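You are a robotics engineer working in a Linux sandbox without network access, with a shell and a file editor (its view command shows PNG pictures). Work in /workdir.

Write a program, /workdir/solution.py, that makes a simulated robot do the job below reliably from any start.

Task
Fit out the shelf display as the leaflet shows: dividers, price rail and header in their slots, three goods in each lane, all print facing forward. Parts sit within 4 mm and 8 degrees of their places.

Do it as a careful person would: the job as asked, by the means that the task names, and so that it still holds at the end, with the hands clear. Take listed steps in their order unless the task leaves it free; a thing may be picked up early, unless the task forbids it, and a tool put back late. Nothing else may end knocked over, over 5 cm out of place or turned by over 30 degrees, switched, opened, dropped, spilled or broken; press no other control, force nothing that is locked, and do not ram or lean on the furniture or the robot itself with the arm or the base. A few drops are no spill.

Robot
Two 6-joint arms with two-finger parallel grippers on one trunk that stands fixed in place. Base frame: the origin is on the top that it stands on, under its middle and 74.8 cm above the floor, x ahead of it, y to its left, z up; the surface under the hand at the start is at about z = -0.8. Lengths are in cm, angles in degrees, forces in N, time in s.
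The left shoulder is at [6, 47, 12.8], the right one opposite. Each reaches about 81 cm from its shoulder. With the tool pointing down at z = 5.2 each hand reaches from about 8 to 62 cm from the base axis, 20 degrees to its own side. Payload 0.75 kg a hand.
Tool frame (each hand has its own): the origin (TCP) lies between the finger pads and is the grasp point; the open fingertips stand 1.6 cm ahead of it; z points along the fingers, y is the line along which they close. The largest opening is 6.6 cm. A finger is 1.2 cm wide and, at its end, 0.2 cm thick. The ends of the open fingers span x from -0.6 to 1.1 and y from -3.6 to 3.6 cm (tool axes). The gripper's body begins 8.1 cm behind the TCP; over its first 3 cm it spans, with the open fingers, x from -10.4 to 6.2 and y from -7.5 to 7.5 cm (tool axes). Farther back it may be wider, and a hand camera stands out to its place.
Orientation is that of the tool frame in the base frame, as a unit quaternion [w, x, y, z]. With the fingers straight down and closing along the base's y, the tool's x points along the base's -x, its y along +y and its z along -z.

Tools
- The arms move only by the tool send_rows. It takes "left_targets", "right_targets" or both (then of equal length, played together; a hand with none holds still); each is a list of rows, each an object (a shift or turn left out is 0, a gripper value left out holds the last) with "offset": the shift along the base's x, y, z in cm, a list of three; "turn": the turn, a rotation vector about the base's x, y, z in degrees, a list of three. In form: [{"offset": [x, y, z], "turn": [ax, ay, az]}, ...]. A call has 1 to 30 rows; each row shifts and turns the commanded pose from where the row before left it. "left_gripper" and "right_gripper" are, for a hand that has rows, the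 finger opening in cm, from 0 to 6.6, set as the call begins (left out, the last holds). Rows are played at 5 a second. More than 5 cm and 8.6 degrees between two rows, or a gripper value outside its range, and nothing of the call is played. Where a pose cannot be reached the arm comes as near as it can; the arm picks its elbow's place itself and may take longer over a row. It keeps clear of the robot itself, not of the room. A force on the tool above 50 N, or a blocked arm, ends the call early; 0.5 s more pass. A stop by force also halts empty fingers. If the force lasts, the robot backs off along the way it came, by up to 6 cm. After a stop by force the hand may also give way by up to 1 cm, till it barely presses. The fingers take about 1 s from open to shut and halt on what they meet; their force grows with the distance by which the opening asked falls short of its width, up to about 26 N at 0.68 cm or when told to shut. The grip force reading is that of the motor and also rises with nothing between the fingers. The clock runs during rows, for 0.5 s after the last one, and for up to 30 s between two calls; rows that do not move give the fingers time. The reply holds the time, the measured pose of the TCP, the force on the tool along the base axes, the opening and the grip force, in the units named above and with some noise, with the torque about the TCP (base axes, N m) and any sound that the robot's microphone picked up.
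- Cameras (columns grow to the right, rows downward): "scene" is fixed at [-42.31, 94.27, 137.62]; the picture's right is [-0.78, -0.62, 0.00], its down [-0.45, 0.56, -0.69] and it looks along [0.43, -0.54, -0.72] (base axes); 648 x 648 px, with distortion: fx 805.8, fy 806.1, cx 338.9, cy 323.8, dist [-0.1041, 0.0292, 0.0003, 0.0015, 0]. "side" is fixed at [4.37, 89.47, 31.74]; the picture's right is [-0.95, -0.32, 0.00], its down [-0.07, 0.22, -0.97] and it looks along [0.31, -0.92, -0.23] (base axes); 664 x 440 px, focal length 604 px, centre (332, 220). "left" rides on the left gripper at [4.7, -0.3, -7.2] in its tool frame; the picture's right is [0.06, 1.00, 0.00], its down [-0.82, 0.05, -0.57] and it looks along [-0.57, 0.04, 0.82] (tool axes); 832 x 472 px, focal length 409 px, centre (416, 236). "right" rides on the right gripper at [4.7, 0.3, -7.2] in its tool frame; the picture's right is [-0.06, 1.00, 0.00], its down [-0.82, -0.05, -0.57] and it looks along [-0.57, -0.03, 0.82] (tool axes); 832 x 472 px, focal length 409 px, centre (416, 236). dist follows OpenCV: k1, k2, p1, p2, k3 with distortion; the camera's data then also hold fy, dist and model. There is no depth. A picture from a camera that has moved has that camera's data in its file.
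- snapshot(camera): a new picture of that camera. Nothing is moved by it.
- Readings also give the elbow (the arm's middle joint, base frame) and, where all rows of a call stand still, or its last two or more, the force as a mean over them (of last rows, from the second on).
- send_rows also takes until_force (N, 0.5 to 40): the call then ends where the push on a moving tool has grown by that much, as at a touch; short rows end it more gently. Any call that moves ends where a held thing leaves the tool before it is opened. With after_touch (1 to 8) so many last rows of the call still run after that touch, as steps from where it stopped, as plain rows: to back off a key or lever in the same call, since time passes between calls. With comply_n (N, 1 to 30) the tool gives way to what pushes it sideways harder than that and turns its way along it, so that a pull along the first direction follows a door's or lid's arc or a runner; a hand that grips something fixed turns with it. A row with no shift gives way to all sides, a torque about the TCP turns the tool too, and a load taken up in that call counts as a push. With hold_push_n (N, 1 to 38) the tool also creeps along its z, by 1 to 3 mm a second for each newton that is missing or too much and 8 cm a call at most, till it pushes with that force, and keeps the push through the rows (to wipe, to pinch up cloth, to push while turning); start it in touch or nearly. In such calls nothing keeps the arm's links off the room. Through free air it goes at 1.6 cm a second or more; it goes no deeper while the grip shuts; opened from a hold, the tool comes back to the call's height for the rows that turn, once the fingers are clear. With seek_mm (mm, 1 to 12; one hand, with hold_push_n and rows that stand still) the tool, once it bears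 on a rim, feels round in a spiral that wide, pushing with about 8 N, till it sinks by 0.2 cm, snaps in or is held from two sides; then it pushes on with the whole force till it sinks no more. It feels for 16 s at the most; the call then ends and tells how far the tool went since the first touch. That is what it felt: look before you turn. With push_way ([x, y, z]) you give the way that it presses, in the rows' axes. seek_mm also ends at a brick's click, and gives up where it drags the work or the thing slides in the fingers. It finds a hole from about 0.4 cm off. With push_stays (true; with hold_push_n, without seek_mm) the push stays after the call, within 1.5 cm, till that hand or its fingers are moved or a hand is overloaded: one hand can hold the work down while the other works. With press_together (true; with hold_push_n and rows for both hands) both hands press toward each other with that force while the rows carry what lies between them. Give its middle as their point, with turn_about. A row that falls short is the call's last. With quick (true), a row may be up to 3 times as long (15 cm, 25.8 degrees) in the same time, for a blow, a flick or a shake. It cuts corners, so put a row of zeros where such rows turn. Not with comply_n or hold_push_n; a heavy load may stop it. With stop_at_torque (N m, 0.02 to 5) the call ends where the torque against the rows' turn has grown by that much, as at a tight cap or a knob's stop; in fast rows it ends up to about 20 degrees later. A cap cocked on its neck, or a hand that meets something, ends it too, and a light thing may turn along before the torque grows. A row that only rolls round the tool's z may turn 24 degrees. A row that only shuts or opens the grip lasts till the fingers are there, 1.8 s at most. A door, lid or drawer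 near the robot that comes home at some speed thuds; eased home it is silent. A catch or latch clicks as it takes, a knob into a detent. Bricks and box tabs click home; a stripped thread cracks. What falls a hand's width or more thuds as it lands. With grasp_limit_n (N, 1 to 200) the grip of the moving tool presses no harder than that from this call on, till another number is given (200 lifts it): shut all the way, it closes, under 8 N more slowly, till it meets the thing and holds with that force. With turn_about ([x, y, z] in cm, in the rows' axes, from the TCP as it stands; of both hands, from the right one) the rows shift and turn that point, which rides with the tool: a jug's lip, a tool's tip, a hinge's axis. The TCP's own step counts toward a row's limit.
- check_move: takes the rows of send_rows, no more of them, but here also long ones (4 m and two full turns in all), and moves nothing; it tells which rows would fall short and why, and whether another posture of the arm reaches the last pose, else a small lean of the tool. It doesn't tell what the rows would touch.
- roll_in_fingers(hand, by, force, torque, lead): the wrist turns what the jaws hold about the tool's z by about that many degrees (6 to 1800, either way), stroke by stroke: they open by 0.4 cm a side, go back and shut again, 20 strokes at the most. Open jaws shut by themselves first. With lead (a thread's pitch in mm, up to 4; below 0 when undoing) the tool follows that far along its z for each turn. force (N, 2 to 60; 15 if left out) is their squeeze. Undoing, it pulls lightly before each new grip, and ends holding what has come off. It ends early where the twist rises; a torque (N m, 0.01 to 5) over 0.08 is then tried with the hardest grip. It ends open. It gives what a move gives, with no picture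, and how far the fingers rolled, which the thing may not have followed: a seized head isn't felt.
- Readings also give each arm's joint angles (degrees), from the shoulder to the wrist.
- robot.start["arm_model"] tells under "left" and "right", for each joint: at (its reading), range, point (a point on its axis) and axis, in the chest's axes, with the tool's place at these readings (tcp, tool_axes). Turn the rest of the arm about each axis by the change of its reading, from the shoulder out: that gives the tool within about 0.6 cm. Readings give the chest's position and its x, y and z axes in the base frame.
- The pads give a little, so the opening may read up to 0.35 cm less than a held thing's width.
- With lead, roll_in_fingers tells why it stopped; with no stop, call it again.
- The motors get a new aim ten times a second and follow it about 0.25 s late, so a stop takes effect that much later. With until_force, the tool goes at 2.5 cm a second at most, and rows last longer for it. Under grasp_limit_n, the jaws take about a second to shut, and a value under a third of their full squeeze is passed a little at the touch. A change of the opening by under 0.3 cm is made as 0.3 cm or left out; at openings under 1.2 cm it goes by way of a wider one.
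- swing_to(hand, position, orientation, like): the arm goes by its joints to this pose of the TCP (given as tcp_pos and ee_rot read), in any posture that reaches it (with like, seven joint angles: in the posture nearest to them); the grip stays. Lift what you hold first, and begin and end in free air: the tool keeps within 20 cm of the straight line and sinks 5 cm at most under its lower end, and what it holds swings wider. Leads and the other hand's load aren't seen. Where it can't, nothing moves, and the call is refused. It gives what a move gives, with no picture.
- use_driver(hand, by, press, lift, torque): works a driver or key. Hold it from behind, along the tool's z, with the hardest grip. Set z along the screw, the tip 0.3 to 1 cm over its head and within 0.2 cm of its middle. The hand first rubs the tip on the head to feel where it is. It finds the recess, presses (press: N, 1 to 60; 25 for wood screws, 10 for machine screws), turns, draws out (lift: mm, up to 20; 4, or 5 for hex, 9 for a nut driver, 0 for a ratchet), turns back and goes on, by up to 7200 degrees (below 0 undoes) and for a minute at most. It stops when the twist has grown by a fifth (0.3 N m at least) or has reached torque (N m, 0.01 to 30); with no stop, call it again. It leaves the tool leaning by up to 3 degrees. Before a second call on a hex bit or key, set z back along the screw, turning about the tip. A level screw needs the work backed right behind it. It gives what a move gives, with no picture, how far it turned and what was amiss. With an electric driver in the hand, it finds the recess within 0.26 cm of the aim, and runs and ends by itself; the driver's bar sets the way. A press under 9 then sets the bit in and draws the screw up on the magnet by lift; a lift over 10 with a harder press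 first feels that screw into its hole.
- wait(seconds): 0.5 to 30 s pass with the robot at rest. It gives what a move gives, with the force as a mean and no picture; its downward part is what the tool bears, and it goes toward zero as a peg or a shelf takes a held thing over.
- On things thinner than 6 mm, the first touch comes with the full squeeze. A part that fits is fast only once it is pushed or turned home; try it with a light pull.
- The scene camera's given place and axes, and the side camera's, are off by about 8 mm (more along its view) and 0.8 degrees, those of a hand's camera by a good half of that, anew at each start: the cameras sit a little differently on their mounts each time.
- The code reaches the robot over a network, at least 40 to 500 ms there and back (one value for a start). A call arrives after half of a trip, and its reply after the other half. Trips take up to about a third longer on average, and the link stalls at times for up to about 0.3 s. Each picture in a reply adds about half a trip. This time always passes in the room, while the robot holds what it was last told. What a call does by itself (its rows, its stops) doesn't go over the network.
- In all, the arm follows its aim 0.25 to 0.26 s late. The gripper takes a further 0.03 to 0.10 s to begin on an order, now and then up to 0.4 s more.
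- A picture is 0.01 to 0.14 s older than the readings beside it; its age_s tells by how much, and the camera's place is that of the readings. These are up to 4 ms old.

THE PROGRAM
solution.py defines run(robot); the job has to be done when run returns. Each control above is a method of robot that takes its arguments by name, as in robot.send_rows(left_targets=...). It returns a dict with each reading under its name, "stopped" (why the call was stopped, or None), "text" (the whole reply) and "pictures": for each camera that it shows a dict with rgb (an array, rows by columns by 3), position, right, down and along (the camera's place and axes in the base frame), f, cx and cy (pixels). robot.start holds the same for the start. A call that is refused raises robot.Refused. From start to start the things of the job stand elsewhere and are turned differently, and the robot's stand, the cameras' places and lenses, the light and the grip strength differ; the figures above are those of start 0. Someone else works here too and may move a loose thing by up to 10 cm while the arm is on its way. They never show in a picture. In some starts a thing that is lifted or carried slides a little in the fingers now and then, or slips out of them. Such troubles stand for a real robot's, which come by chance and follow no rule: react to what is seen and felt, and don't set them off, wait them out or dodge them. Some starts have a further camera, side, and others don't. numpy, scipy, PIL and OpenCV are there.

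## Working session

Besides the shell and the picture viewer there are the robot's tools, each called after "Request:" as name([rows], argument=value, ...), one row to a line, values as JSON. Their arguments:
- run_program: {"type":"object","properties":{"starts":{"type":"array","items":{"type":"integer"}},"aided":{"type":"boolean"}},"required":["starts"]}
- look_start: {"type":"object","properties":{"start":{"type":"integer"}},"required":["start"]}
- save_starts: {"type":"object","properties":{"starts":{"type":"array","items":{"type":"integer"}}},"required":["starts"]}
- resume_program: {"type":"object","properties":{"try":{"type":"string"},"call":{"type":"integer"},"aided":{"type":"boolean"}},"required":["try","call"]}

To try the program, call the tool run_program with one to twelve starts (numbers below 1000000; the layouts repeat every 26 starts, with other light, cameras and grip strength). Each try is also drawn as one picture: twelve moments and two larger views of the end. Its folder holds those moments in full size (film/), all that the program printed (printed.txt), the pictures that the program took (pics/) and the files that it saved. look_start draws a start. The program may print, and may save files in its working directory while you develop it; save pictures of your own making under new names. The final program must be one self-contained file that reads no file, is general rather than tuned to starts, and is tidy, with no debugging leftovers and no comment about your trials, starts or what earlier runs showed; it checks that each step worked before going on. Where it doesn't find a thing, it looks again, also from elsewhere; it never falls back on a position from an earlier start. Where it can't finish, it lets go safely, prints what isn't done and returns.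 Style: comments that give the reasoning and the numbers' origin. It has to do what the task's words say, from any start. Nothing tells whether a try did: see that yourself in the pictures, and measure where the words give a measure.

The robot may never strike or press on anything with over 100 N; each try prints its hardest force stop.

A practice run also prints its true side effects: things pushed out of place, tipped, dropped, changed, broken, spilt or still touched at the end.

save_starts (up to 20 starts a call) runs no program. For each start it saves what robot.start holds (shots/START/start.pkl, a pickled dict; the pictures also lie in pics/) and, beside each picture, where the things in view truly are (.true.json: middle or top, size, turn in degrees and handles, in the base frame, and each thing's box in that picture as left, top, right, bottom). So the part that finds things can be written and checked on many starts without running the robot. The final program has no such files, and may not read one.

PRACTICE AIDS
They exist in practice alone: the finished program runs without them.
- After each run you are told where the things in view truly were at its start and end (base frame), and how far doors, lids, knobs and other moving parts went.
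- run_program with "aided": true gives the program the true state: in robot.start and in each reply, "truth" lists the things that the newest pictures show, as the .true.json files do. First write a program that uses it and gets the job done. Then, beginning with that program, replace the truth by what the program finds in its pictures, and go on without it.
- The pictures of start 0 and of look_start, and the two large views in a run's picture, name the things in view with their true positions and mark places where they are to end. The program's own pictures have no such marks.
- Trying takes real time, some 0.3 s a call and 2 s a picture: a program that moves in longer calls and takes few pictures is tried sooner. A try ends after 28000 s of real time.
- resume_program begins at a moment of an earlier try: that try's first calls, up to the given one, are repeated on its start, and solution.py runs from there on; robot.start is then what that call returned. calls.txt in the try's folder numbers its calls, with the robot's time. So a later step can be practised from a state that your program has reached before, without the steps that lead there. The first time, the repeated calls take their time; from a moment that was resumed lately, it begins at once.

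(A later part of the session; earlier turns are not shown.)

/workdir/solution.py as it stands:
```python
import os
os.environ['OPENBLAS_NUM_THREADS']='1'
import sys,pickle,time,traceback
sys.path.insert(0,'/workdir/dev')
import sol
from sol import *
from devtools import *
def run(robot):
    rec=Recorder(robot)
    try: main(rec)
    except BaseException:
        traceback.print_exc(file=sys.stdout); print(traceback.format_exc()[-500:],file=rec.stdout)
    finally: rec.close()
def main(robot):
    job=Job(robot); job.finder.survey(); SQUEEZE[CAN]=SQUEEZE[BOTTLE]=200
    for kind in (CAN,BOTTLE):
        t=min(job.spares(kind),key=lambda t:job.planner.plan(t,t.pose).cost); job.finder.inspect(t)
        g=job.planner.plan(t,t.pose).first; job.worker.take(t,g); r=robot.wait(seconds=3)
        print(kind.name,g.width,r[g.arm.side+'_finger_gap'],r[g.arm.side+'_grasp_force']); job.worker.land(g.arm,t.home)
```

```bash
cd /workdir/dev; wc -l src/*.py; cat src/k_work.py
```

```text
   139 src/a_geom.py
    80 src/b_solid.py
   283 src/c_arm.py
   138 src/d_view.py
   201 src/e_calib.py
   347 src/f_things.py
    81 src/g_scene.py
   150 src/h_move.py
   251 src/i_find.py
   191 src/j_plan.py
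   229 src/k_work.py
   158 src/l_job.py
  2248 total


# ---------------------------------------------------------------------------
# Handling the parts.
# ---------------------------------------------------------------------------

# Grip forces in N. The box is a light carton; the panels are solid and get all that the fingers have.
SQUEEZE = {BOX: 6, CAN: 18, BOTTLE: 18, **dict.fromkeys(PANELS, 200)}
# Where to try a panel's tabs, across and along the slots, in steps as wide as their bevelled tips forgive.
PROBES = ((0, 0), (0, 0), (0.2, 0), (-0.2, 0), (0, 0.25), (0, -0.25), (0.4, 0), (-0.4, 0),
          *itertools.product((0.2, -0.2), (0.25, -0.25)))


class Worker:
    def __init__(self, scene, mover):
        self.scene, self.mover = scene, mover

    def overhead(self, arm, tool):
        """The tool pose straight above `tool` that is higher than the goods, or the highest that the arm can have."""
        scene, tools = self.scene, shift(z=np.arange(22.0)) @ tool
        joints = np.nan_to_num(arm.joints_for(tools))
        rooms = arm.room(joints, scene.obstacles(arm.load), arm.gap)
        possible = np.cumprod((joint_room(joints) > 0) & (rooms > min(rooms[0], 1) - 0.4)).sum()
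        centres, radii = hand_balls(tools, arm.gap, arm.load_balls)
        clear = np.minimum((centres[..., Z] - radii).min(-1) - origin(scene.bench)[Z] - BOTTLE.height * scene.scale,
                           room_among(scene.parts(arm.load), centres, radii))
        return tools[min(max(possible - 1, 0), (clear < MARGIN).sum())]

    def come_over(self, arm, tool):
        top = self.overhead(arm, tool)
        self.mover.make_room(arm, blend(tool, top, [0, 0.5, 1]))
        self.mover.go(arm, arm.joints_for(top))

    def rise(self, arm):
        """Lift the hand straight up, slowly as long as it is among other things."""
        start, top = arm.tool, self.overhead(arm, arm.tool)
        if stride(start, top) > 5:
            arm.glide(shift(z=4) @ start, 0.6, free=False)
        if stride(start, top) > 0:
            arm.glide(top, 1.5, free=False)

    def close_on(self, thing, grip):
        arm, before = grip.arm, grip.arm.gap
        arm.grip(0, grasp_limit_n=SQUEEZE[thing.kind])
        if not arm.grips(grip.width):
            arm.grip(before)
            raise Setback(f"the fingers found no hold on a {thing.kind.name}")
        arm.load, arm.hold = thing, squared(inverse(arm.tool) @ thing.pose, grip.grasp)
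        arm.grip_used, arm.tipped = grip, 0.0

    def recover(self):
        """After a setback, feel what the hands still hold and lift them clear."""
        arms = self.scene.arms
        arms[0].link.call("wait", seconds=1.5)  # fingers that have lost their load shut within this time
        for arm in arms:
            if arm.load is not None and not arm.grips(arm.grip_used.width):
                self.scene.lose(arm.load)
                arm.load = None
        for arm in arms:
            with suppress(Setback):
                self.rise(arm)

    def last_look(self, arm, thing):
        """Check from just before the thing that it is still there; this also cancels the arm's own error."""
        view, screens, known = self.mover.snap(arm), self.scene.screens(thing), thing.pose
        if view.sees(thing.outline(known), screens).mean() > 0.2:
            if thing.fit([view], MEASURED, screens) < 0.9 * thing.least_agreement or apart(thing.pose, known) > 0.9:
                thing.pose = known
                raise Setback(f"a {thing.kind.name} has moved")

    def take(self, thing, grip):
        arm, tool = grip.arm, thing.pose @ grip.grasp
        # The fingers open so far that they have as much room to the thing as to its neighbours.
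        gaps = np.minimum(grip.width + np.array([1.7, 1.25, 0.8]), WIDEST)
        rooms = arm.room(arm.joints_for(np.array([tool] * 3)), self.scene.obstacles(thing), gaps)
        arm.grip(gaps[np.minimum(rooms, (gaps - grip.width) / 2).argmax()])
        self.come_over(arm, tool)
        height = thing.outline(thing.pose)[:, Z].max() + 3.5 - origin(tool)[Z]
        if origin(arm.tool)[Z] > origin(tool)[Z] + height + 1:
            arm.glide(shift(z=height) @ tool, 1.5)
        self.last_look(arm, thing)
        thing.home, tool = thing.pose, thing.pose @ grip.grasp
        way = np.eye(3)[Z] - tool[Z, Y] * tool[:3, Y]  # along the pads, as steeply as can be
        arm.settle(shift(*way / way[Z] * min(height - 1, origin(arm.tool)[Z] - origin(tool)[Z])) @ tool, within=0.2)
        arm.settle(tool)
        self.close_on(thing, grip)

    def pick(self, thing, grip):
        self.take(thing, grip)
        self.rise(grip.arm)
        if thing.fallen:  # taken off its middle, it may swing down
            self.check_hold(grip.arm)

    def nudge(self, good, grip, goal):
        """Shift a good that stands nearly right. Over so short a way, the arm's own errors cancel."""
        change = goal @ inverse(good.pose)
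        self.take(good, grip)
        self.land(grip.arm, change @ good.home)

    def release(self, arm, pose):
        gap = arm.grip_used.width + (1.3 if arm.load.kind in PANELS else 0.7)
        arm.load.pose, arm.load = pose, None
        arm.grip(gap)

    def hand_over(self, thing, plan):
        giver, taker = plan.first.arm, plan.second.arm
        tool = plan.station @ inverse(giver.hold)
        self.mover.make_room(giver, tool[None])
        self.mover.go(giver, giver.joints_for(tool))
        self.check_hold(giver)
        self.mover.go(taker, taker.joints_for(thing.pose @ plan.second.grasp @ shift(z=-BACK_OFF)))
        self.last_look(taker, thing)
        taker.grip(2.0)
        taker.settle(thing.pose @ plan.second.grasp)
        self.close_on(thing, plan.second)
        self.release(giver, thing.pose)
        giver.glide(giver.tool @ shift(z=-BACK_OFF), 0.8, free=False)

    def watch(self, arm, points, tools):
        """Have the other hand look at the arm's load, from where it won't be in the way of these tool poses."""
        thing, other = arm.load, self.scene.other(arm)
        keep_off = [solid.grown(1) for tool in tools for solid in arm.solids(arm.joints_for(tool))]
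        front = heading(thing.pose) + 180
        for spread in (50 if thing.kind in GOODS else 180, 180):
            if views := self.mover.look(other, points, (17, 36), elevation=(15, 60), azimuth=(front - spread, front + spread),
                                        subject=thing, keep_off=keep_off):
                return views
        return []

    def measure_hold(self, arm, views):
        """Find how the load sits in the hand. It can slide and swivel between the pads, but do little else."""
        thing, hold = arm.load, squared(arm.hold, arm.grip_used.grasp)
        pads, slides = inverse(hold) @ shift(*PAD), np.array([0, -1.3, 1.3])
        nearby = shift(y=slides) if thing.kind in PANELS else shift(z=slides)
        # A swivel has to fit clearly better than none. The hand's own camera looks along the load and can't tell it alone.
        guesses = [(0.5, nearby), (6, nearby), (6, pads @ turn(Y, np.arange(-84, 85, 12)) @ inverse(pads))]
        needed = thing.least_agreement
        for swivel, starts in guesses if len(views) > 1 else guesses[:1]:
            thing.pose = arm.tool @ hold
            spread = likely_steps([0.6, 0.06, 0.6, 0.4, swivel, 0.4], pads)
            edges = thing.locate(views, spread, self.scene.screens(thing), starts).edges
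            if edges > needed:
                arm.hold, needed = inverse(arm.tool) @ thing.pose, edges + 0.08
        thing.pose = arm.tool @ arm.hold

    def check_hold(self, arm):
        self.measure_hold(arm, [self.mover.snap(arm)] + self.watch(arm, arm.load.outline(arm.load.pose), []))

    def bring(self, arm, goal, entry):
        """Carry the load to `entry`, above its goal, and measure how it sits in the hand. Gives the arms that see it."""
        thing, tool = arm.load, goal @ inverse(arm.hold)

        def insist_on_hold():  # or else the hand may no longer fit where it was to go
            if stride(tool, goal @ inverse(arm.hold)) > 3:
                raise Setback(f"the {thing.kind.name} has swivelled in the fingers")

        self.come_over(arm, shift(z=origin(goal)[Z] - origin(entry)[Z]) @ entry @ inverse(arm.hold))
        if thing.kind in GOODS and arm.tipped > 18:  # its weight may have swung it out over what stands below
            self.check_hold(arm)
            insist_on_hold()
        arm.glide(entry @ inverse(arm.hold), 1.5)
        views = self.watch(arm, np.vstack([thing.outline(thing.pose), thing.outline(goal)]), [tool, self.overhead(arm, tool)])
        views.append(self.mover.snap(arm))
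        self.measure_hold(arm, views)
        insist_on_hold()
        return [view.arm for view in views]

    def put(self, arm, pose, within=0.12):
        arm.settle(pose @ inverse(arm.hold), origin(arm.hold), within)

    def roomiest(self, good, goal):
        """The pose near `goal` at which the good keeps farthest from its neighbours, as they really stand."""
        x, y = grid(*[np.linspace(-0.6, 0.6, 13)] * 2)
        skin = place(shift(x, y, 0.5) @ goal, good.kind.shape.edges[::3, :3] * good.scale)
        # Brushing past another good does no harm, while landing on the rim of a panel stops it.
        cramp = sum(np.exp(-solid.distance(skin).min(-1) / 0.25) * (4 if solid.half.min() < 1 else 1)
                    for solid in self.scene.screens(good) if solid.distance(origin(goal)) < 6)
        return (shift(x, y) @ goal)[np.argmin(cramp + 0.3 * (x**2 + y**2))]

    def set_down(self, arm, goal):
        """Stand the load at `goal`. It comes down where there is most room and moves over only at the last."""
        scene, good = self.scene, arm.load
        spot, ahead = self.roomiest(good, goal), -2.0 * scene.display[:2, X] * (apart(goal, scene.display) < 10)
        # Until its hold has been measured, it keeps ahead of the row behind it, or above a row on either side.
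        entry = shift(*ahead, 7.5) @ spot
        if room_among(scene.parts(good), good.outline(entry), 0) < 0.3:
            ahead, entry = 0 * ahead, shift(z=good.kind.height * good.scale + 1) @ spot
        self.bring(arm, goal, entry)
        self.put(arm, shift(*0.2 * ahead, 5.8) @ spot, 0.2)  # just over the dividers
        self.put(arm, shift(z=3.5) @ spot)  # just over the price rail
        self.put(arm, shift(z=0.8) @ spot, 0.5)
        self.land(arm, goal)

    def land(self, arm, goal):
        self.put(arm, shift(z=0.4) @ goal)
        arm.glide(shift(z=-0.15) @ goal @ inverse(arm.hold), 0.3, free=False)
        self.release(arm, goal)
        self.rise(arm)

    def insert(self, arm, goal):
        """Feel for the slots with a panel's tabs and press it home."""
        thing = arm.load
        tab = -thing.kind.bottom * thing.scale
        # It comes down a little aside: a divider ends 1 mm before the back bar, and the others pass the dividers' ends.
        aside = self.scene.display[:3, X] * (1 if thing.kind is HEADER else -1)
        watchers = self.bring(arm, goal, shift(*0.6 * aside) @ goal @ shift(z=tab + 1.7))
        for spot in goal @ shift(*np.transpose(PROBES)):
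            self.put(arm, shift(*0.45 * aside) @ spot @ shift(z=tab + 0.6), 0.2)
            self.put(arm, spot @ shift(z=tab + 0.35), 0.08)
            arm.glide(spot @ shift(z=tab - 0.75) @ inverse(arm.hold), 0.2, free=False)
            if difference(goal, thing.pose)[Z] < tab - 0.3 and self.press_home(arm, spot, watchers):
                arm.glide(arm.tool, free=False)
                self.release(arm, thing.pose)
                self.rise(arm)
                return
            arm.glide(shift(z=tab + 1.2 - difference(goal, thing.pose)[Z]) @ arm.tool, 0.5, free=False)
            self.measure_hold(arm, [self.mover.snap(each) for each in watchers])
        raise Setback(f"the tabs of the {thing.kind.name} miss their slots")

    def press_home(self, arm, goal, watchers):
        """Press the panel down until the cameras see it seated; tells whether its tabs are well in."""
        panel = arm.load
        for press in (0.5, 1.0, 1.4):  # the arm presses with some 15 N for each cm that it is kept from its aim
            arm.glide(goal @ shift(z=-press) @ inverse(arm.hold), 0.3, free=False)
            self.measure_hold(arm, [self.mover.snap(each) for each in watchers])
            standing_out = (panel.outline(panel.pose) - panel.outline(goal))[:, Z].max()
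            if standing_out < 0.2:
                break
        return standing_out < 0.6
```

```bash
cd /workdir/dev; cat src/a_geom.py src/f_things.py
```

```text
import copy
import heapq
import itertools
from collections import Counter, namedtuple
from contextlib import suppress
from functools import cached_property

import cv2
import numpy as np
from scipy import ndimage
from scipy.optimize import least_squares
from scipy.spatial.transform import Rotation

# ---------------------------------------------------------------------------
# Poses are 4 x 4 matrices in cm, angles are in degrees. The helpers also take
# stacks of them, so that thousands of candidates can be weighed at once.
# ---------------------------------------------------------------------------

X, Y, Z = 0, 1, 2
norm = np.linalg.norm


def shift(x=0.0, y=0.0, z=0.0):
    offset = np.stack(np.broadcast_arrays(x, y, z), -1)
    pose = np.tile(np.eye(4), offset.shape[:-1] + (1, 1))
    pose[..., :3, 3] = offset
    return pose


def turn(axis, degrees):
    angle = np.radians(degrees)
    pose = np.tile(np.eye(4), np.shape(angle) + (1, 1))
    i, j = (axis + 1) % 3, (axis + 2) % 3
    pose[..., i, i] = pose[..., j, j] = np.cos(angle)
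    pose[..., j, i] = np.sin(angle)
    pose[..., i, j] = -np.sin(angle)
    return pose


def motion(six):
    """The pose for a shift followed by a rotation vector."""
    pose = shift(*six[..., :3].T)
    pose[..., :3, :3] = Rotation.from_rotvec(six[..., 3:], degrees=True).as_matrix()
    return pose


def difference(first, second):
    """The shift and rotation vector that take `first` to `second`, in the axes of `first`."""
    step = inverse(first) @ second
    return np.concatenate([origin(step), Rotation.from_matrix(step[..., :3, :3]).as_rotvec(degrees=True)], -1)


def inverse(pose):
    return np.linalg.inv(pose)


def place(pose, points):
    """Points given in the frame of `pose`, in the outer frame."""
    return np.asarray(points) @ np.swapaxes(pose[..., :3, :3], -1, -2) + pose[..., None, :3, 3]


def origin(pose):
    return pose[..., :3, 3]


def apart(first, second):
    return norm(origin(second) - origin(first), axis=-1)


def heading(pose):
    return np.degrees(np.arctan2(pose[..., 1, 0] - pose[..., 0, 1], pose[..., 0, 0] + pose[..., 1, 1]))


def lean(pose):
    return np.degrees(np.arccos(np.clip(pose[..., 2, 2], -1, 1)))


def rotation_between(first, second):
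    change = second[..., :3, :3] @ np.swapaxes(first[..., :3, :3], -1, -2)
    return Rotation.from_matrix(change).as_rotvec(degrees=True)


def wrap(degrees, period=360.0):
    return (degrees + period / 2) % period - period / 2


def unit(vectors):
    return vectors / np.maximum(norm(vectors, axis=-1, keepdims=True), 1e-9)


def grid(*axes):
    """Every combination of the given values, one flat array an axis."""
    return [a.ravel() for a in np.meshgrid(*axes, indexing="ij")]


def blend(first, second, shares):
    """Poses at these shares of the straight way from `first` to `second`."""
    share = np.asarray(shares)[:, None]
    poses = shift(*(origin(first) + share * (origin(second) - origin(first))).T)
    turned = Rotation.from_rotvec(share * rotation_between(first, second), degrees=True)
    poses[:, :3, :3] = turned.as_matrix() @ first[:3, :3]
    return poses


def stride(first, second):
    """The size of a step in cm, a turn counted as a row's limits weigh it (5 cm to 8.6 degrees)."""
    return np.maximum(apart(first, second), norm(rotation_between(first, second), axis=-1) * 5 / 8.6)


# Link lengths as they follow from the joint points in robot.start["arm_model"]. The upper
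# arm is L-shaped: 30 cm up, then 5.96 cm forward to the elbow.
UPPER_ARM, ELBOW_STEP, FOREARM, HAND = 30.0, 5.955, 30.0, 19.97
UPPER_SPAN = np.hypot(UPPER_ARM, ELBOW_STEP)
JOINT_AXES = (Z, Y, Y, Z, Y, Z)


def link_poses(seats, joints):
    """Poses of the upper arm, the forearm and the tool, given each joint's seat on the link before it."""
    pose, links = np.eye(4), []
    for seat, axis, angle in zip(seats, JOINT_AXES, np.moveaxis(joints, -1, 0)):
        pose = pose @ seat @ turn(axis, angle)
        links.append(pose)
    return links[1], links[2], pose @ shift(z=HAND)


def drawn_joints(shoulder, tool):
    """The elbow-up joint angles for a tool pose of the arm as drawn; NaN where it is out of reach."""
    wrist = origin(tool) - HAND * tool[..., :3, 2] - shoulder
    span = norm(wrist, axis=-1)
    waist = np.degrees(np.arctan2(wrist[..., 1], wrist[..., 0]))
    slope = np.degrees(np.arccos(wrist[..., 2] / span))
    with np.errstate(invalid="ignore"):
        above = np.degrees(np.arccos((UPPER_SPAN**2 + span**2 - FOREARM**2) / (2 * UPPER_SPAN * span)))
        below = np.degrees(np.arccos((FOREARM**2 + span**2 - UPPER_SPAN**2) / (2 * FOREARM * span)))
    upper = slope - above - np.degrees(np.arctan2(ELBOW_STEP, UPPER_ARM))
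    rest = turn(Y, -slope - below) @ turn(Z, -waist) @ tool
    roll = np.degrees(np.arctan2(rest[..., 1, 2], rest[..., 0, 2]))
    spin = np.degrees(np.arctan2(rest[..., 2, 1], -rest[..., 2, 0]))
    return np.stack([waist, upper, slope + below - upper, roll, lean(rest), spin], -1)


# ---------------------------------------------------------------------------
# The parts: their shapes, and how their poses are read from pictures. A part's
# frame lies in the middle of its foot, z up, the print facing -x. Sizes are for
# scale 1 and were measured in pictures unrolled onto the parts' faces.
# ---------------------------------------------------------------------------

SAMPLES = 1200


def oval(half_x, half_y, z, label, power=2.0):
    """A level, rounded ring that has corners where a label ends, `label` degrees to either side of the front."""
    angles = np.radians(np.interp(np.arange(36), [0, 24, 36], [label - 180, 180 - label, 180 + label]))
    rays = np.c_[np.cos(angles), np.sin(angles)]
    return np.c_[rays / norm(rays / [half_x, half_y], power, axis=1, keepdims=True), np.full(36, z)]


class Shape:
    """A skin stretched over rings of corners, as samples of its faces and of its edges.

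    `cover` tells, for a point of the skin, what share of it around there has the tint.
    """

    def __init__(self, tint, rings, cover):
        self.tint = tint
        count, corners = len(rings[0]), np.vstack(rings)
        faces = [[k * count + n for k, n in ((low, a), (low, (a + 1) % count), (low + 1, (a + 1) % count), (low + 1, a))]
                 for low in range(len(rings) - 1) for a in range(count)]
        faces += [list(range(count))[::-1], list(range(len(corners) - count, len(corners)))]
        beside = {}
        for face in faces:
            middle = (corners[face].min(0) + corners[face].max(0)) / 2
            normal = unit(np.cross(corners[face], corners[np.roll(face, -1)]).sum(0))
            beside.update({side: (middle, normal) for side in zip(face, np.roll(face, -1))})
        # Each edge is listed once for either face: point, tangent, then normal and cover of its own and the other face.
        rows = []
        for a, b in beside:
            samples = int(norm((corners[b] - corners[a]) * [1, 1, 2]) / 0.45) + 1
            for row in along_edge(corners[b], corners[a], samples, 0.5 / samples):
                rows.append(np.concatenate([row, *([*normal, cover(*(0.98 * row[:3] + 0.02 * middle))]
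                                                   for middle, normal in (beside[a, b], beside[b, a]))]))
        self.edges = np.array(rows)
        self.rim = self.edges[::len(rows) // 30, :3]
        # Of a white part only the lit top stands out.
        triangles = np.array([(middle, corners[a], corners[b]) for (a, b), (middle, normal) in beside.items()
                              if tint != WHITE or normal[Z] > 0.9])
        areas = np.cross(triangles[:, 1] - triangles[:, 0], triangles[:, 2] - triangles[:, 0])
        random, total = np.random.default_rng(0), np.cumsum(norm(areas, axis=1))
        picks = random.permutation(np.searchsorted(total, np.linspace(0, total[-1], SAMPLES // 2)))
        points = np.einsum("nk,nkd->nd", random.dirichlet([1, 1, 1], len(picks)), triangles[picks])
        # Each sample has a twin opposite, so that front and back are told apart by the very same spots.
        self.points, self.normals = (np.hstack([half, half * [-1, -1, 1]]).reshape(-1, 3)
                                     for half in (points, unit(areas[picks])))
        self.cover = np.array([cover(*point) for point in self.points])

    def pierce(self, middles, radius):
        """Add the rims of small dark holes in the top."""
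        rims = (shift(*middles.T)[:, None] @ turn(Z, np.arange(0, 360, 45)) @ shift(radius)).reshape(-1, 4, 4)
        self.edges = np.vstack([self.edges, *([*origin(rim), *rim[:3, Y], 0, 0, 1, 0, 0, 0, -1, 0] for rim in rims)])

    def outline(self, eye):
        """The edges that show from `eye`: points, tangents, and whether their inner side has the tint."""
        points, tangents, own, other = np.split(self.edges, [3, 6, 10], 1)
        sight = unit(eye - points)
        facing, beyond = (own[:, :3] * sight).sum(1), (other[:, :3] * sight).sum(1)
        pale_foot = (other[:, Z] < -0.9) & (own[:, Z] < 0.9) & (own[:, 3] < 0.4)  # it merges with the table
        shows = (facing > 0) & (beyond <= 0) & ~pale_foot
        # Besides the silhouette there are the rim of an end and the border of a label.
        shows |= (facing > 0.15) & (beyond > 0.15) & (np.abs(own[:, Z]) > 0.9) & (np.abs(other[:, Z]) < 0.1)
        shows |= (facing > 0.25) & (beyond > 0.25) & (own[:, 3] > 0.9) & (other[:, 3] < 0.3)
        return points[shows], tangents[shows], own[shows, 3] > 0.4


CAN_LABEL, BOTTLE_LABEL = 62.7, 55.4


def box_cover(x, y, z):
    if x < -2.299:  # the front: a white wave under large white letters
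        return 0.0 if z < 2.75 else 0.15 if 3.9 < z < 7.4 and abs(y) < 1.8 else 0.85
    return 0.0 if x > 2.299 and 0.65 < z < 3.65 and abs(y) < 2.15 else 1.0  # the back has a bar code


def can_cover(x, y, z):
    if 2.1 < z < 10.1 and np.degrees(np.arctan2(abs(y), -x)) < CAN_LABEL:
        return 0.5 if z < 4.3 else 0.15
    return float(0.27 < z < 11.7)  # both ends are bare metal


def bottle_cover(x, y, z):
    return 0.1 if 3.2 < z < 7.65 and np.degrees(np.arctan2(abs(y), -x)) < BOTTLE_LABEL else float(z < 11.45)


def header_cover(x, y, z):
    return 0.35 if x < -0.149 and 13.7 < z < 16.3 and abs(y) < 8.8 else 1.0  # a line of white letters


def grasps(along, heights, spins, width, cost):
    """Grasps as rows of the pads' y and z, the hand's spin and tilt, the width between the pads and a cost.

    The hand tilts about the line along which the pads close, so they stay flat on the part.
    """
    y, z, spin, tilt = grid(along, heights, spins, np.arange(-90, 91, 10))
    return np.c_[y, z, spin, tilt, np.full(len(y), width), cost + (y / 6)**2]


class Kind:
    """What is the same for all parts of one sort."""

    def __init__(self, name, count, shape, blocks, grasp_rows):
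        self.name, self.count, self.shape = name, count, shape
        self.blocks = np.array(blocks, float)  # each: z range, half sizes in x and y, rounding
        self.bottom, self.height = self.blocks[0, 0], self.blocks[-1, 1]
        self.grasps = np.vstack(grasp_rows)


def panel(name, count, tint, length, height, tab_place, tab_length, grasp_rows, cover=lambda x, y, z: 1.0):
    """A sheet 3 mm thick with two tabs 2 cm wide, `tab_place` to either side of its middle."""
    half = [(tab_place - 1, 0), (tab_place - 1, 0.1 - tab_length), (tab_place + 1, 0.1 - tab_length), (tab_place + 1, 0),
            (length / 2, 0), (length / 2, height)]
    rim = half + [(-y, z) for y, z in half[::-1]]
    shape = Shape(tint, [[(x, y, z) for y, z in rim] for x in (-0.15, 0.15)], cover)
    return Kind(name, count, shape, [(-tab_length, height, 0.15, length / 2, 0)], grasp_rows)


FACES, SIDES, AROUND = (90, -90), (0, 180), np.arange(0, 360, 15)
DIVIDER = panel("divider", 4, WHITE, 15.4, 5.0, 5.0, 1.1, [grasps(np.linspace(-6, 6, 7), [3.4], FACES, 0.3, 0)])
RAIL = panel("price rail", 1, YELLOW, 20.4, 2.8, LANE, 1.1, [grasps(np.linspace(-8.8, 8.8, 9), [1.7], FACES, 0.3, 0)])
HEADER = panel("header", 1, RED, 20.4, 17.0, LANE, 3.0, [grasps(np.linspace(-8, 8, 9), [15.2], FACES, 0.3, 0)], header_cover)
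BOX = Kind("box", 3, Shape(BLUE, [[(2.3, -2.6, z), (2.3, 2.6, z), (-2.3, 2.6, z), (-2.3, -2.6, z)] for z in (0, 10)], box_cover), [(0, 10, 2.3, 2.6, 0)],
           [grasps([0], [7.3], SIDES, 5.2, 0), grasps([0], [7.3], FACES, 4.6, 0),
            grasps([0], [5, 8.5], SIDES, 5.2, 0.7), grasps([0], [5, 8.5], FACES, 4.6, 0.7)])
CAN_PROFILE = ((2.4, 0.03), (2.38, 0.27), (2.34, 4.3), (2.34, 10.1), (2.4, 11.7), (2.4, 11.97))
CAN = Kind("can", 3, Shape(ORANGE, [oval(radius, radius, z, CAN_LABEL) for radius, z in CAN_PROFILE], can_cover),
           [(0, 12, 2.4, 2.4, 2.4)], [grasps([0], [9.7], AROUND, 4.8, 0), grasps([0], [6, 10.6], AROUND, 4.8, 0.7)])
CAN.shape.pierce(origin(turn(Z, np.arange(30, 360, 60)) @ shift(0.9, 0, 11.97)), 0.15)  # they show how it is turned
BOTTLE = Kind("bottle", 3, Shape(GREEN, [oval(2.23, 2.43, z, BOTTLE_LABEL, 3) for z in (0.2, 3.2, 7.65, 8.7)]
                                 + [oval(1.33, 1.33, z, BOTTLE_LABEL) for z in (11.45, 13.35)], bottle_cover),
              [(0, 9.2, 2.25, 2.45, 1.5), (9.2, 10.8, 1.9, 2.0, 1.6), (10.8, 14.2, 1.33, 1.33, 1.33)],
              [grasps([0], [7.4], SIDES, 4.9, 0), grasps([0], [7.4], FACES, 4.5, 0), grasps([0], [12.5], AROUND, 2.65, 3),
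               grasps([0], [5], SIDES, 4.9, 0.7), grasps([0], [5], FACES, 4.5, 0.7)])
PANELS, GOODS = (DIVIDER, RAIL, HEADER), (BOX, CAN, BOTTLE)

def likely_steps(sizes, frame=shift()):
    """How far a pose may be off, as six rows of a shift and a turn: along and about the axes of a frame on the part."""
    axes = frame[:3, :3].T
    return np.diag(sizes) @ np.block([[axes, 0 * axes], [np.radians(np.cross(origin(frame), axes)), axes]])


STANDING = likely_steps([1.5, 1.5, 0.15, 0.05, 0.05, 15])
FALLEN = likely_steps([0.8, 0.8, 0.8, 7, 7, 15], shift(z=6))
SLOTTED = likely_steps([1, 1, 0.2, 0.2, 1, 5])
MEASURED = likely_steps([0.3, 0.3, 0.05, 0.05, 0.1, 1])


def squared(hold, grasp):
    """The hold, mended so that the part lies flat on the pads and midway between them, as it did in `grasp`."""
    tipped = np.degrees(np.cross(hold[:3, :3] @ grasp[:3, Y], [0, 1, 0]))
    hold = shift(*PAD) @ motion(np.r_[0, 0, 0, tipped]) @ shift(*-PAD) @ hold
    return shift(y=-origin(hold)[Y]) @ hold


# How well a part's edges and colours fit the pictures, by how much the colours beat it facing another way, and the verdict.
Sighting = namedtuple("Sighting", "edges colour lead found")


class Thing:
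    def __init__(self, kind, pose, scale):
        self.kind, self.pose, self.scale = kind, pose, scale
        self.home = pose  # where it was last taken from
        self.sure = False  # whether it has been seen so well that its front is certain
        self.placed = False  # whether it has been seen right in its place, where the next row will hide its print
        self.tumbled = False  # whether it has fallen, so that it may be the other way up than it seems
        self.suspect = False  # whether it may have moved since it was last measured

    @property
    def fallen(self):
        return self.kind in GOODS and lean(self.pose) > 5

    @property
    def least_agreement(self):
        # A part's edges agree by 0.45 and more, those of other things in its place by 0.3 at most.
        # With its lit top turned away, a good lacks its clearest edges.
        return 0.33 if lean(self.pose) < 60 else 0.24

    @property
    def middle(self):
        """From the thing's foot to its middle."""
        return shift(z=self.kind.shape.points[:, Z].mean() * self.scale)

    @property
    def flips(self):
        """The thing as it is, and end for end."""
        return self.middle @ turn(X, [0, 180]) @ inverse(self.middle)

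    def solids(self, pose=None):
        pose = self.pose if pose is None else pose
        return [Solid.spanning(pose, (-a, a), (-b, b), (low, high), rounding)
                for low, high, a, b, rounding in self.kind.blocks * self.scale]

    def balls(self, pose):
        return np.vstack([solid.balls() for solid in self.solids(pose)])

    def grasps(self, standing=True):
        """The ways to take the thing: the tool's pose in its frame, the width between the pads and a cost.

        With `standing`, these are only the ways by which a good can be stood on its foot.
        """
        y, z, spin, tilt, width, cost = self.kind.grasps.T
        poses = shift(0, y * self.scale, z * self.scale) @ turn(Z, spin) @ turn(Y, 180 - tilt) @ shift(*-PAD)
        centres, radii = hand_balls(poses, width)
        usable = ((centres[..., Z] - radii).min(-1) > 0.5) | (self.kind in PANELS or not standing)
        if self.kind in GOODS:  # the hand's body has to pass the far end
            usable &= room_among(self.solids(shift()), centres[:, radii > 0], radii[radii > 0]) > -0.5
        if not self.fallen:
            return list(zip(poses[usable], width[usable] * self.scale, cost[usable]))
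        # A lying good may have to be taken above its middle, where the fingertips can't get down beside it.
        # The farther from its centre of weight it is taken, the likelier it swings down.
        body, lying = self.kind.blocks[0, 1], 60 < lean(self.pose) < 120
        ends = [(shift(), z, usable), (shift(z=body * self.scale) @ turn(X, 180), body - z, usable & (z < body) & (not standing))]
        return [(shift(*up * self.pose[Z, :3]) @ end @ poses[k], width[k] * self.scale, 2 * up + ((height[k] - 5.5) / 2)**2)
                for up in (0, 0.5, 1.3 if self.kind is BOX else 0.7)[:3 if lying else 1]
                for end, height, chosen in ends for k in np.flatnonzero(chosen)]

    def points(self, count=40, pose=None):
        return place(self.pose if pose is None else pose, self.kind.shape.points[:count] * self.scale)

    def outline(self, pose):
        """A few dozen points along the thing's edges."""
        return place(pose, self.kind.shape.rim * self.scale)

    def matcher(self, views, screens, slack=0.0):
        """A function that tells for poses, from -1 to 1, how well the colours in the views bear them out.

        Without `slack` the poses are to be near the present one. With it they may be anywhere,
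        and count as right if they are within about that many cm.
        """
        shape = self.kind.shape
        cover = shape.cover.clip(0.1, 0.9)
        # Log odds against a background that has the tint in one pixel of ten.
        plain, tinted = np.log([(1 - cover) / 0.9, cover / 0.1]) / np.log(9)
        evidence = []
        for view in views:
            # What is hidden is judged once, on a coarse net of rays.
            rows, columns = np.mgrid[6:view.lens.size[1]:12, 6:view.lens.size[0]:12]
            rays = view.lens.rays(np.c_[columns.ravel(), rows.ravel()])
            ends = place(view.pose, rays * (100 if slack else norm(self.points().mean(0) - origin(view.pose))))
            like = cv2.dilate(view.tinted(shape.tint), np.ones([2 * int(slack * view.lens.focal[0] / 70) + 1] * 2))
            clear = cv2.resize(np.float32(view.sees(ends, screens).reshape(rows.shape)), like.shape[::-1])
            evidence.append((view, like, clear * view.area[::2, ::2]))

        def match(poses, count):
            points, normals = self.points(count, poses), shape.normals[:count] @ np.swapaxes(poses[..., :3, :3], -1, -2)
            total, weight = 0, np.full(points.shape[:-1], 1e-6)
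            for view, like, clear in evidence:
                column, row = np.moveaxis(np.clip(view.project(points) + 0.5, 0, view.lens.size - 1).astype(int) // 2, -1, 0)
                # Seen at a glancing angle, a face mirrors the room and loses its colour.
                shown = clear[row, column] * np.maximum((unit(origin(view.pose) - points) * normals).sum(-1) - 0.15, 0)**2
                total, weight = total + shown * like[row, column], weight + shown
            known = np.minimum(8 * weight, 1)
            return (known * (plain[:count] + (tinted - plain)[:count] * total / weight)).sum(-1) / (known.sum(-1) + 0.1 * count)

        return match

    def nestle(self, views, screens, solids):
        """Move the thing from a very rough pose to where its colours fit best without its piercing the solids."""
        match, centre = self.matcher(views, screens), self.pose @ self.middle

        def posed(steps):
            return centre @ motion(steps * [1.5, 1.5, 1.5, 20, 20, 60]) @ inverse(self.middle)

        def merit(poses):
            return match(poses, 200) + 0.2 * np.minimum(room_among(solids, self.outline(poses), 0) + 0.3, 0)

        self.pose = posed(climb(lambda steps: merit(posed(steps)), np.zeros(6), 1))

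    def edge_merits(self, view, spread, screens, reach):
        """How much the view looks like the thing's border at each half pixel across its edges, `reach` cm each way,
        and by how many half pixels each row of `spread` moves the edges."""
        camera, tint = inverse(self.pose) @ view.pose, self.kind.shape.tint
        points, tangents, tinted = self.kind.shape.outline(origin(camera) / self.scale)
        seen = view.sees(place(self.pose, points * self.scale), screens)
        points, tangents, tinted = points[seen] * self.scale, tangents[seen], tinted[seen, None]
        if len(points) < 8:
            return None
        reach *= view.lens.focal[0] / norm(points - origin(camera), axis=1).mean()
        pitch = max(0.5, reach / 35)
        count = round(reach / pitch) + 6
        profiles, pixels, normals = view.cross_sections(camera, points, tangents, pitch * np.arange(-count, count + 1))
        light = profiles.min(-1) + 1
        like = np.where(tinted & (tint != WHITE), likeness(profiles, tint),
                        likeness(profiles, WHITE) * light / ndimage.maximum_filter1d(light, 41))
        # A border is a change of colour, well above the grain, with the thing's colour on its inner side only.
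        merit = norm(slope(profiles), axis=-1) * np.roll(like, 3, 1) * (1 - 0.8 * np.roll(like, -3, 1))
        peaks = merit / (merit + 8) * (merit == ndimage.maximum_filter1d(merit, 3))
        # Each is widened to what the camera's own pose may be off by.
        merit = np.max([np.roll(peaks, k, 1) * np.exp(-(k / 6)**2) for k in range(-10, 11)], 0)
        merit[:, :6] = merit[:, -6:] = 0
        moved = view.lens.project(motion(-1e-3 * spread) @ camera, points)
        return merit, 1e3 / pitch * ((moved - pixels) * normals).sum(-1)

    def fit(self, views, spread, screens):
        """Move the thing's edges onto those in the views. Gives how well they agree, from 0 to 1."""
        prior, step, agreement = self.pose, np.zeros(6), 0.0
        for reach, width in ((2.2, 1), (1.5, 0.7), (0.4, 0.1)):  # from coarse to fine
            found = [each for view in views if (each := self.edge_merits(view, spread, screens, reach))]

            def merits(steps):
                return [merit[np.arange(len(merit)), np.clip((steps - step) @ slopes + merit.shape[1] / 2, 0, merit.shape[1] - 1).astype(int)]
                        for merit, slopes in found]

            if found:
                # Neighbouring points err alike, so a view counts for little more with many of them than with few.
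                best = climb(lambda steps: sum(80 * each.sum(-1) / (each.shape[-1] + 40) for each in merits(steps))
                             - (steps**2).sum(-1) / 2, step, width)
                agreement, step = np.concatenate(merits(best)).mean(), best
                self.pose = prior @ motion(step @ spread)
        return agreement

    def locate(self, views, spread, screens, starts=shift([0])):
        """Find the pose from a rough one, setting out from each of the `starts`, which are relative to it."""
        views = sorted(views, key=lambda view: -view.sees(self.points(), screens).mean()
                       / apart(view.pose, self.pose))[:6]
        screens = [solid for solid in screens
                   if any(solid.grown(2).hides(origin(view.pose), self.points()).any() for view in views)]
        match = self.matcher(views, screens)
        rough, trials = self.pose, []
        for self.pose in rough @ starts:
            trials.append((self.fit(views, spread, screens), match(self.pose, SAMPLES), self.pose))
        edges, colour, self.pose = max(trials, key=lambda trial: trial[0] + 2 * trial[1]
                                       - 0.04 * apart(trial[2] @ self.middle, rough @ self.middle))
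        lead = colour - match(self.pose @ turn(Z, np.arange(60, 301, 30)), SAMPLES).max()
        # Glare and shade take much of the colour, so it needs only to make up what the edges lack.
        found = edges > self.least_agreement and edges + colour > (0.25 if self.placed else 0.46)
        return Sighting(edges, colour, lead, found)


def climb(score, start, width):
    """The six numbers near `start` that score highest, by differential evolution."""
    random = np.random.default_rng(0)
    trials = np.vstack([start, start + width * random.normal(size=(300, 6)) * random.uniform(0, 1.3, (300, 1))])
    for _ in range(16):
        best = trials[np.argsort(-score(trials))[:16]]
        first, second, third = random.choice(best, (3, 120))
        leaps = width * random.normal(size=first.shape) * (random.uniform(size=first.shape) < 0.1)
        trials = np.vstack([best, first + 0.5 * (second - third) + leaps])
    return best[0]
```

```bash
cd /workdir/dev; cat src/l_job.py; cat build.py; cat ed.py; cat m_all.py
```

```text
# ---------------------------------------------------------------------------
# The job, in the leaflet's order.
# ---------------------------------------------------------------------------

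ROWS = (5.13, 0.0, -5.13)  # three goods share a divider's length
# The can goes in last in each row: the fingers reach it over its lower neighbours, but not them past it.
LANES = ((BOX, -LANE), (BOTTLE, LANE), (CAN, 0.0))
# Each step: the kind of part, then x, y, z and heading of its place in the display.
STEPS = ([(DIVIDER, 0, y, 0, 90) for y in DIVIDER_LINES] + [(RAIL, RAIL_LINE, 0, 0, 0)]
         + [(kind, x, y, 0, 0) for x in ROWS for kind, y in LANES] + [(HEADER, HEADER_LINE, 0, BACK_BAR_HEIGHT, 0)])
ROUNDS = 24  # a step takes two or three rounds of looking and acting when all goes well


class Job:
    def __init__(self, robot):
        link = Link(robot)
        self.scene = Scene([Arm(link, "left"), Arm(link, "right")])
        self.mover, self.planner = Mover(self.scene), Planner(self.scene)
        self.finder, self.worker = Finder(self.scene, self.mover), Worker(self.scene, self.mover)
        self.done = {}  # the part that each finished step has put in place
        self.misses = Counter()  # how often each step's part was found a little off its place
        self.reviewed = False  # whether all goods have been looked over since anything was last handled

    def goal(self, step):
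        return self.scene.display @ shift(*np.multiply(step[1:4], self.scene.scale)) @ turn(Z, step[4])

    def error(self, thing, step):
        """How far the thing is off its place, as a share of the 4 mm and 8 degrees allowed."""
        off = difference(self.goal(step), thing.pose) * [1, 1, 0.5, 1, 1, 1]  # heights are measured half as well
        return max(norm(off[:3]) / 0.4, norm(off[3:]) / 8)

    def in_place(self, thing, step):
        """Whether the thing can be left as it stands.

        The measuring is itself good to a millimetre, so goods get half of what is allowed at
        first, and more each time that shifting them has not helped. Panels are set by their slots.
        """
        share = (0.95 if thing.kind in PANELS else 0.5) + 0.1 * self.misses[step] + 0.15 * (step in self.done)
        return thing in self.scene.things and self.error(thing, step) < share

    def loads(self):
        return [thing for thing in self.scene.things if self.scene.holder(thing)]

    def spares(self, *kinds):
        return [thing for thing in self.scene.things if thing.kind in kinds and thing not in self.done.values()]

    def choose(self, kind, goal):
        spares = [load for load in self.loads() if load.kind is kind] or self.spares(kind)
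        for thing in spares:
            if thing.fallen or apart(thing.pose, goal) < 3 or len(spares) == 1:
                return thing
        return min(spares, key=lambda thing: self.planner.plan(thing, goal).cost)

    def convey(self, thing, goal):
        """Take the thing one stage on its way to `goal`: pick it up, hand it over, or put it down."""
        plan, arm = self.planner.plan(thing, goal), self.scene.holder(thing)
        if not np.isfinite(plan.cost):
            raise Setback(f"there is no way to get a {thing.kind.name} to its place")
        end = thing.pose if arm is None else goal if plan.second is None else plan.station
        self.reviewed = False
        try:
            if arm is None and thing.kind in GOODS and plan.second is None and stride(thing.pose, goal) < 6 and apart(thing.pose, goal) < 1.5:
                self.worker.nudge(thing, plan.first, goal)
            elif arm is None:
                self.worker.pick(thing, plan.first)
            elif thing.kind in GOODS:
                self.worker.set_down(arm, end)
            elif plan.second is None:
                self.worker.insert(arm, end)
            else:
                self.worker.hand_over(thing, plan)
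        except Setback:
            self.planner.failures.append((plan.first.arm, end @ plan.first.grasp))
            raise

    def advance(self, step):
        """Check whether the step is done, and if not, bring its part a stage nearer to its place."""
        goal = self.goal(step)
        thing = self.choose(step[0], goal)
        for load in self.loads():
            wanted = load is thing and np.isfinite(self.planner.plan(load, goal).cost)
            return self.convey(load, goal) if wanted else self.put_away(load)
        self.finder.inspect(thing)
        if self.in_place(thing, step):
            self.done[step], thing.placed = thing, True
            return
        self.misses[step] += apart(thing.pose, goal) < 1
        self.finder.catch_up()
        if self.error(thing, step) > 1 and (good := self.planner.blocker(thing, goal, self.spares(*GOODS))):
            self.finder.inspect(good)
            siding = self.planner.siding(good, good.pose, thing.pose, goal)
            self.convey(good, siding)
            self.convey(good, siding)
        else:
            self.convey(thing, goal)

    def put_away(self, load):
        """Take a load a stage back: a panel to where it came from, a good to a free spot."""
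        self.convey(load, load.home if load.kind in PANELS else self.planner.siding(load))

    def next_step(self):
        """The first step that is not done, or None. One whose part has been pushed out of place is to be done again."""
        if not self.loads():
            if len(self.done) >= len(STEPS) - 1 and not self.reviewed:  # before the header is in the way, and after
                self.finder.review()
                self.reviewed = True
            self.finder.catch_up()
            self.done = {step: thing for step, thing in self.done.items() if self.in_place(thing, step)}
        return next((step for step in STEPS if step not in self.done), None)

    def persist(self, action, *arguments):
        """Try the action again after each setback, four times at most."""
        for _ in range(3):
            try:
                return action(*arguments)
            except Setback:
                self.worker.recover()
        return action(*arguments)

    def fit_out(self):
        self.persist(self.finder.survey)
        rounds, trouble = Counter(), "a part does not stay in its place"
        while rounds[len(self.done)] < ROUNDS:
            rounds[len(self.done)] += 1
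            try:
                if (step := self.next_step()) is None:
                    return
                self.advance(step)
            except Setback as setback:
                trouble = setback
                self.worker.recover()
        raise Setback(trouble)

    def empty_hands(self):
        for _ in range(3):  # a panel may have to change hands on the way
            for load in self.loads():
                self.put_away(load)

    def leave(self):
        """End with empty hands, high and clear of the display."""
        with suppress(Setback):
            self.persist(self.empty_hands)
        for arm in self.scene.arms:
            with suppress(Setback):
                self.persist(self.mover.park, arm)


def run(robot):
    job = Job(robot)
    try:
        job.fit_out()
        print("The display is fitted out.")
    except Setback as trouble:
        left = Counter(step[0].name for step in STEPS if step not in job.done)
        print(f"Stopped, as {trouble}. Not in place:", ", ".join(f"{count} x {name}" for name, count in left.items()))
    job.leave()
"""build.py [dev-main]: concatenates src into dev/builds/bNNN.py and writes solution.py"""
import sys,glob,os,hashlib
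src=''.join(open(f).read() for f in sorted(glob.glob('/workdir/dev/src/*.py')))
open('/workdir/dev/sol.py','w').write(src)
if len(sys.argv)>1:
    if sys.argv[1]=='-': sys.exit()
    open('/workdir/solution.py','w').write(open('/workdir/dev/shim.py').read()+open(sys.argv[1]).read())
else: open('/workdir/solution.py','w').write(src)
print(src.count('\n'),'lines')
def sub(f,a,b):
    import glob
    f=glob.glob(f'/workdir/dev/src/{f}*.py')[0] if len(f)<3 else f
    s=open(f).read(); assert s.count(a)==1,(f,a,s.count(a)); open(f,'w').write(s.replace(a,b))
def between(f,a,z,b):
    import glob
    f=glob.glob(f'/workdir/dev/src/{f}*.py')[0] if len(f)<3 else f
    s=open(f).read(); assert s.count(a)==1,(f,a,s.count(a)); i=s.index(a); j=s.index(z,i+1) if z else len(s); open(f,'w').write(s[:i]+b+s[j:])
def main(robot):
    adv=Job.advance; rec=Worker.recover
    def advance(job,step):
        save(job,f'ck{robot.n}.pkl'); print('CK',robot.n,show(step),'t',robot.t)
        adv(job,step)
        if step in job.done: print('OFF',step[0].name,difference(job.goal(step),job.done[step].pose))
    def recover(w):
        print('SETBACK',robot.n,sys.exc_info()[1]); rec(w)
    Job.advance=advance; Worker.recover=recover
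    Thing.placed=False; trace(sol)
    if robot.start['t']>1:
        R=open('/workdir/dev/resume.txt').read().split()
        job=restore(f'/workdir/runs/{R[0]}/ck{R[1]}.pkl',robot); job.scene.arms[0].link.reading=robot.start; robot.n=int(R[1])
        Job.__new__=lambda c,*a:job; Job.__init__=lambda *a:None; Finder.survey=lambda f:None
    sol.run(robot)
```

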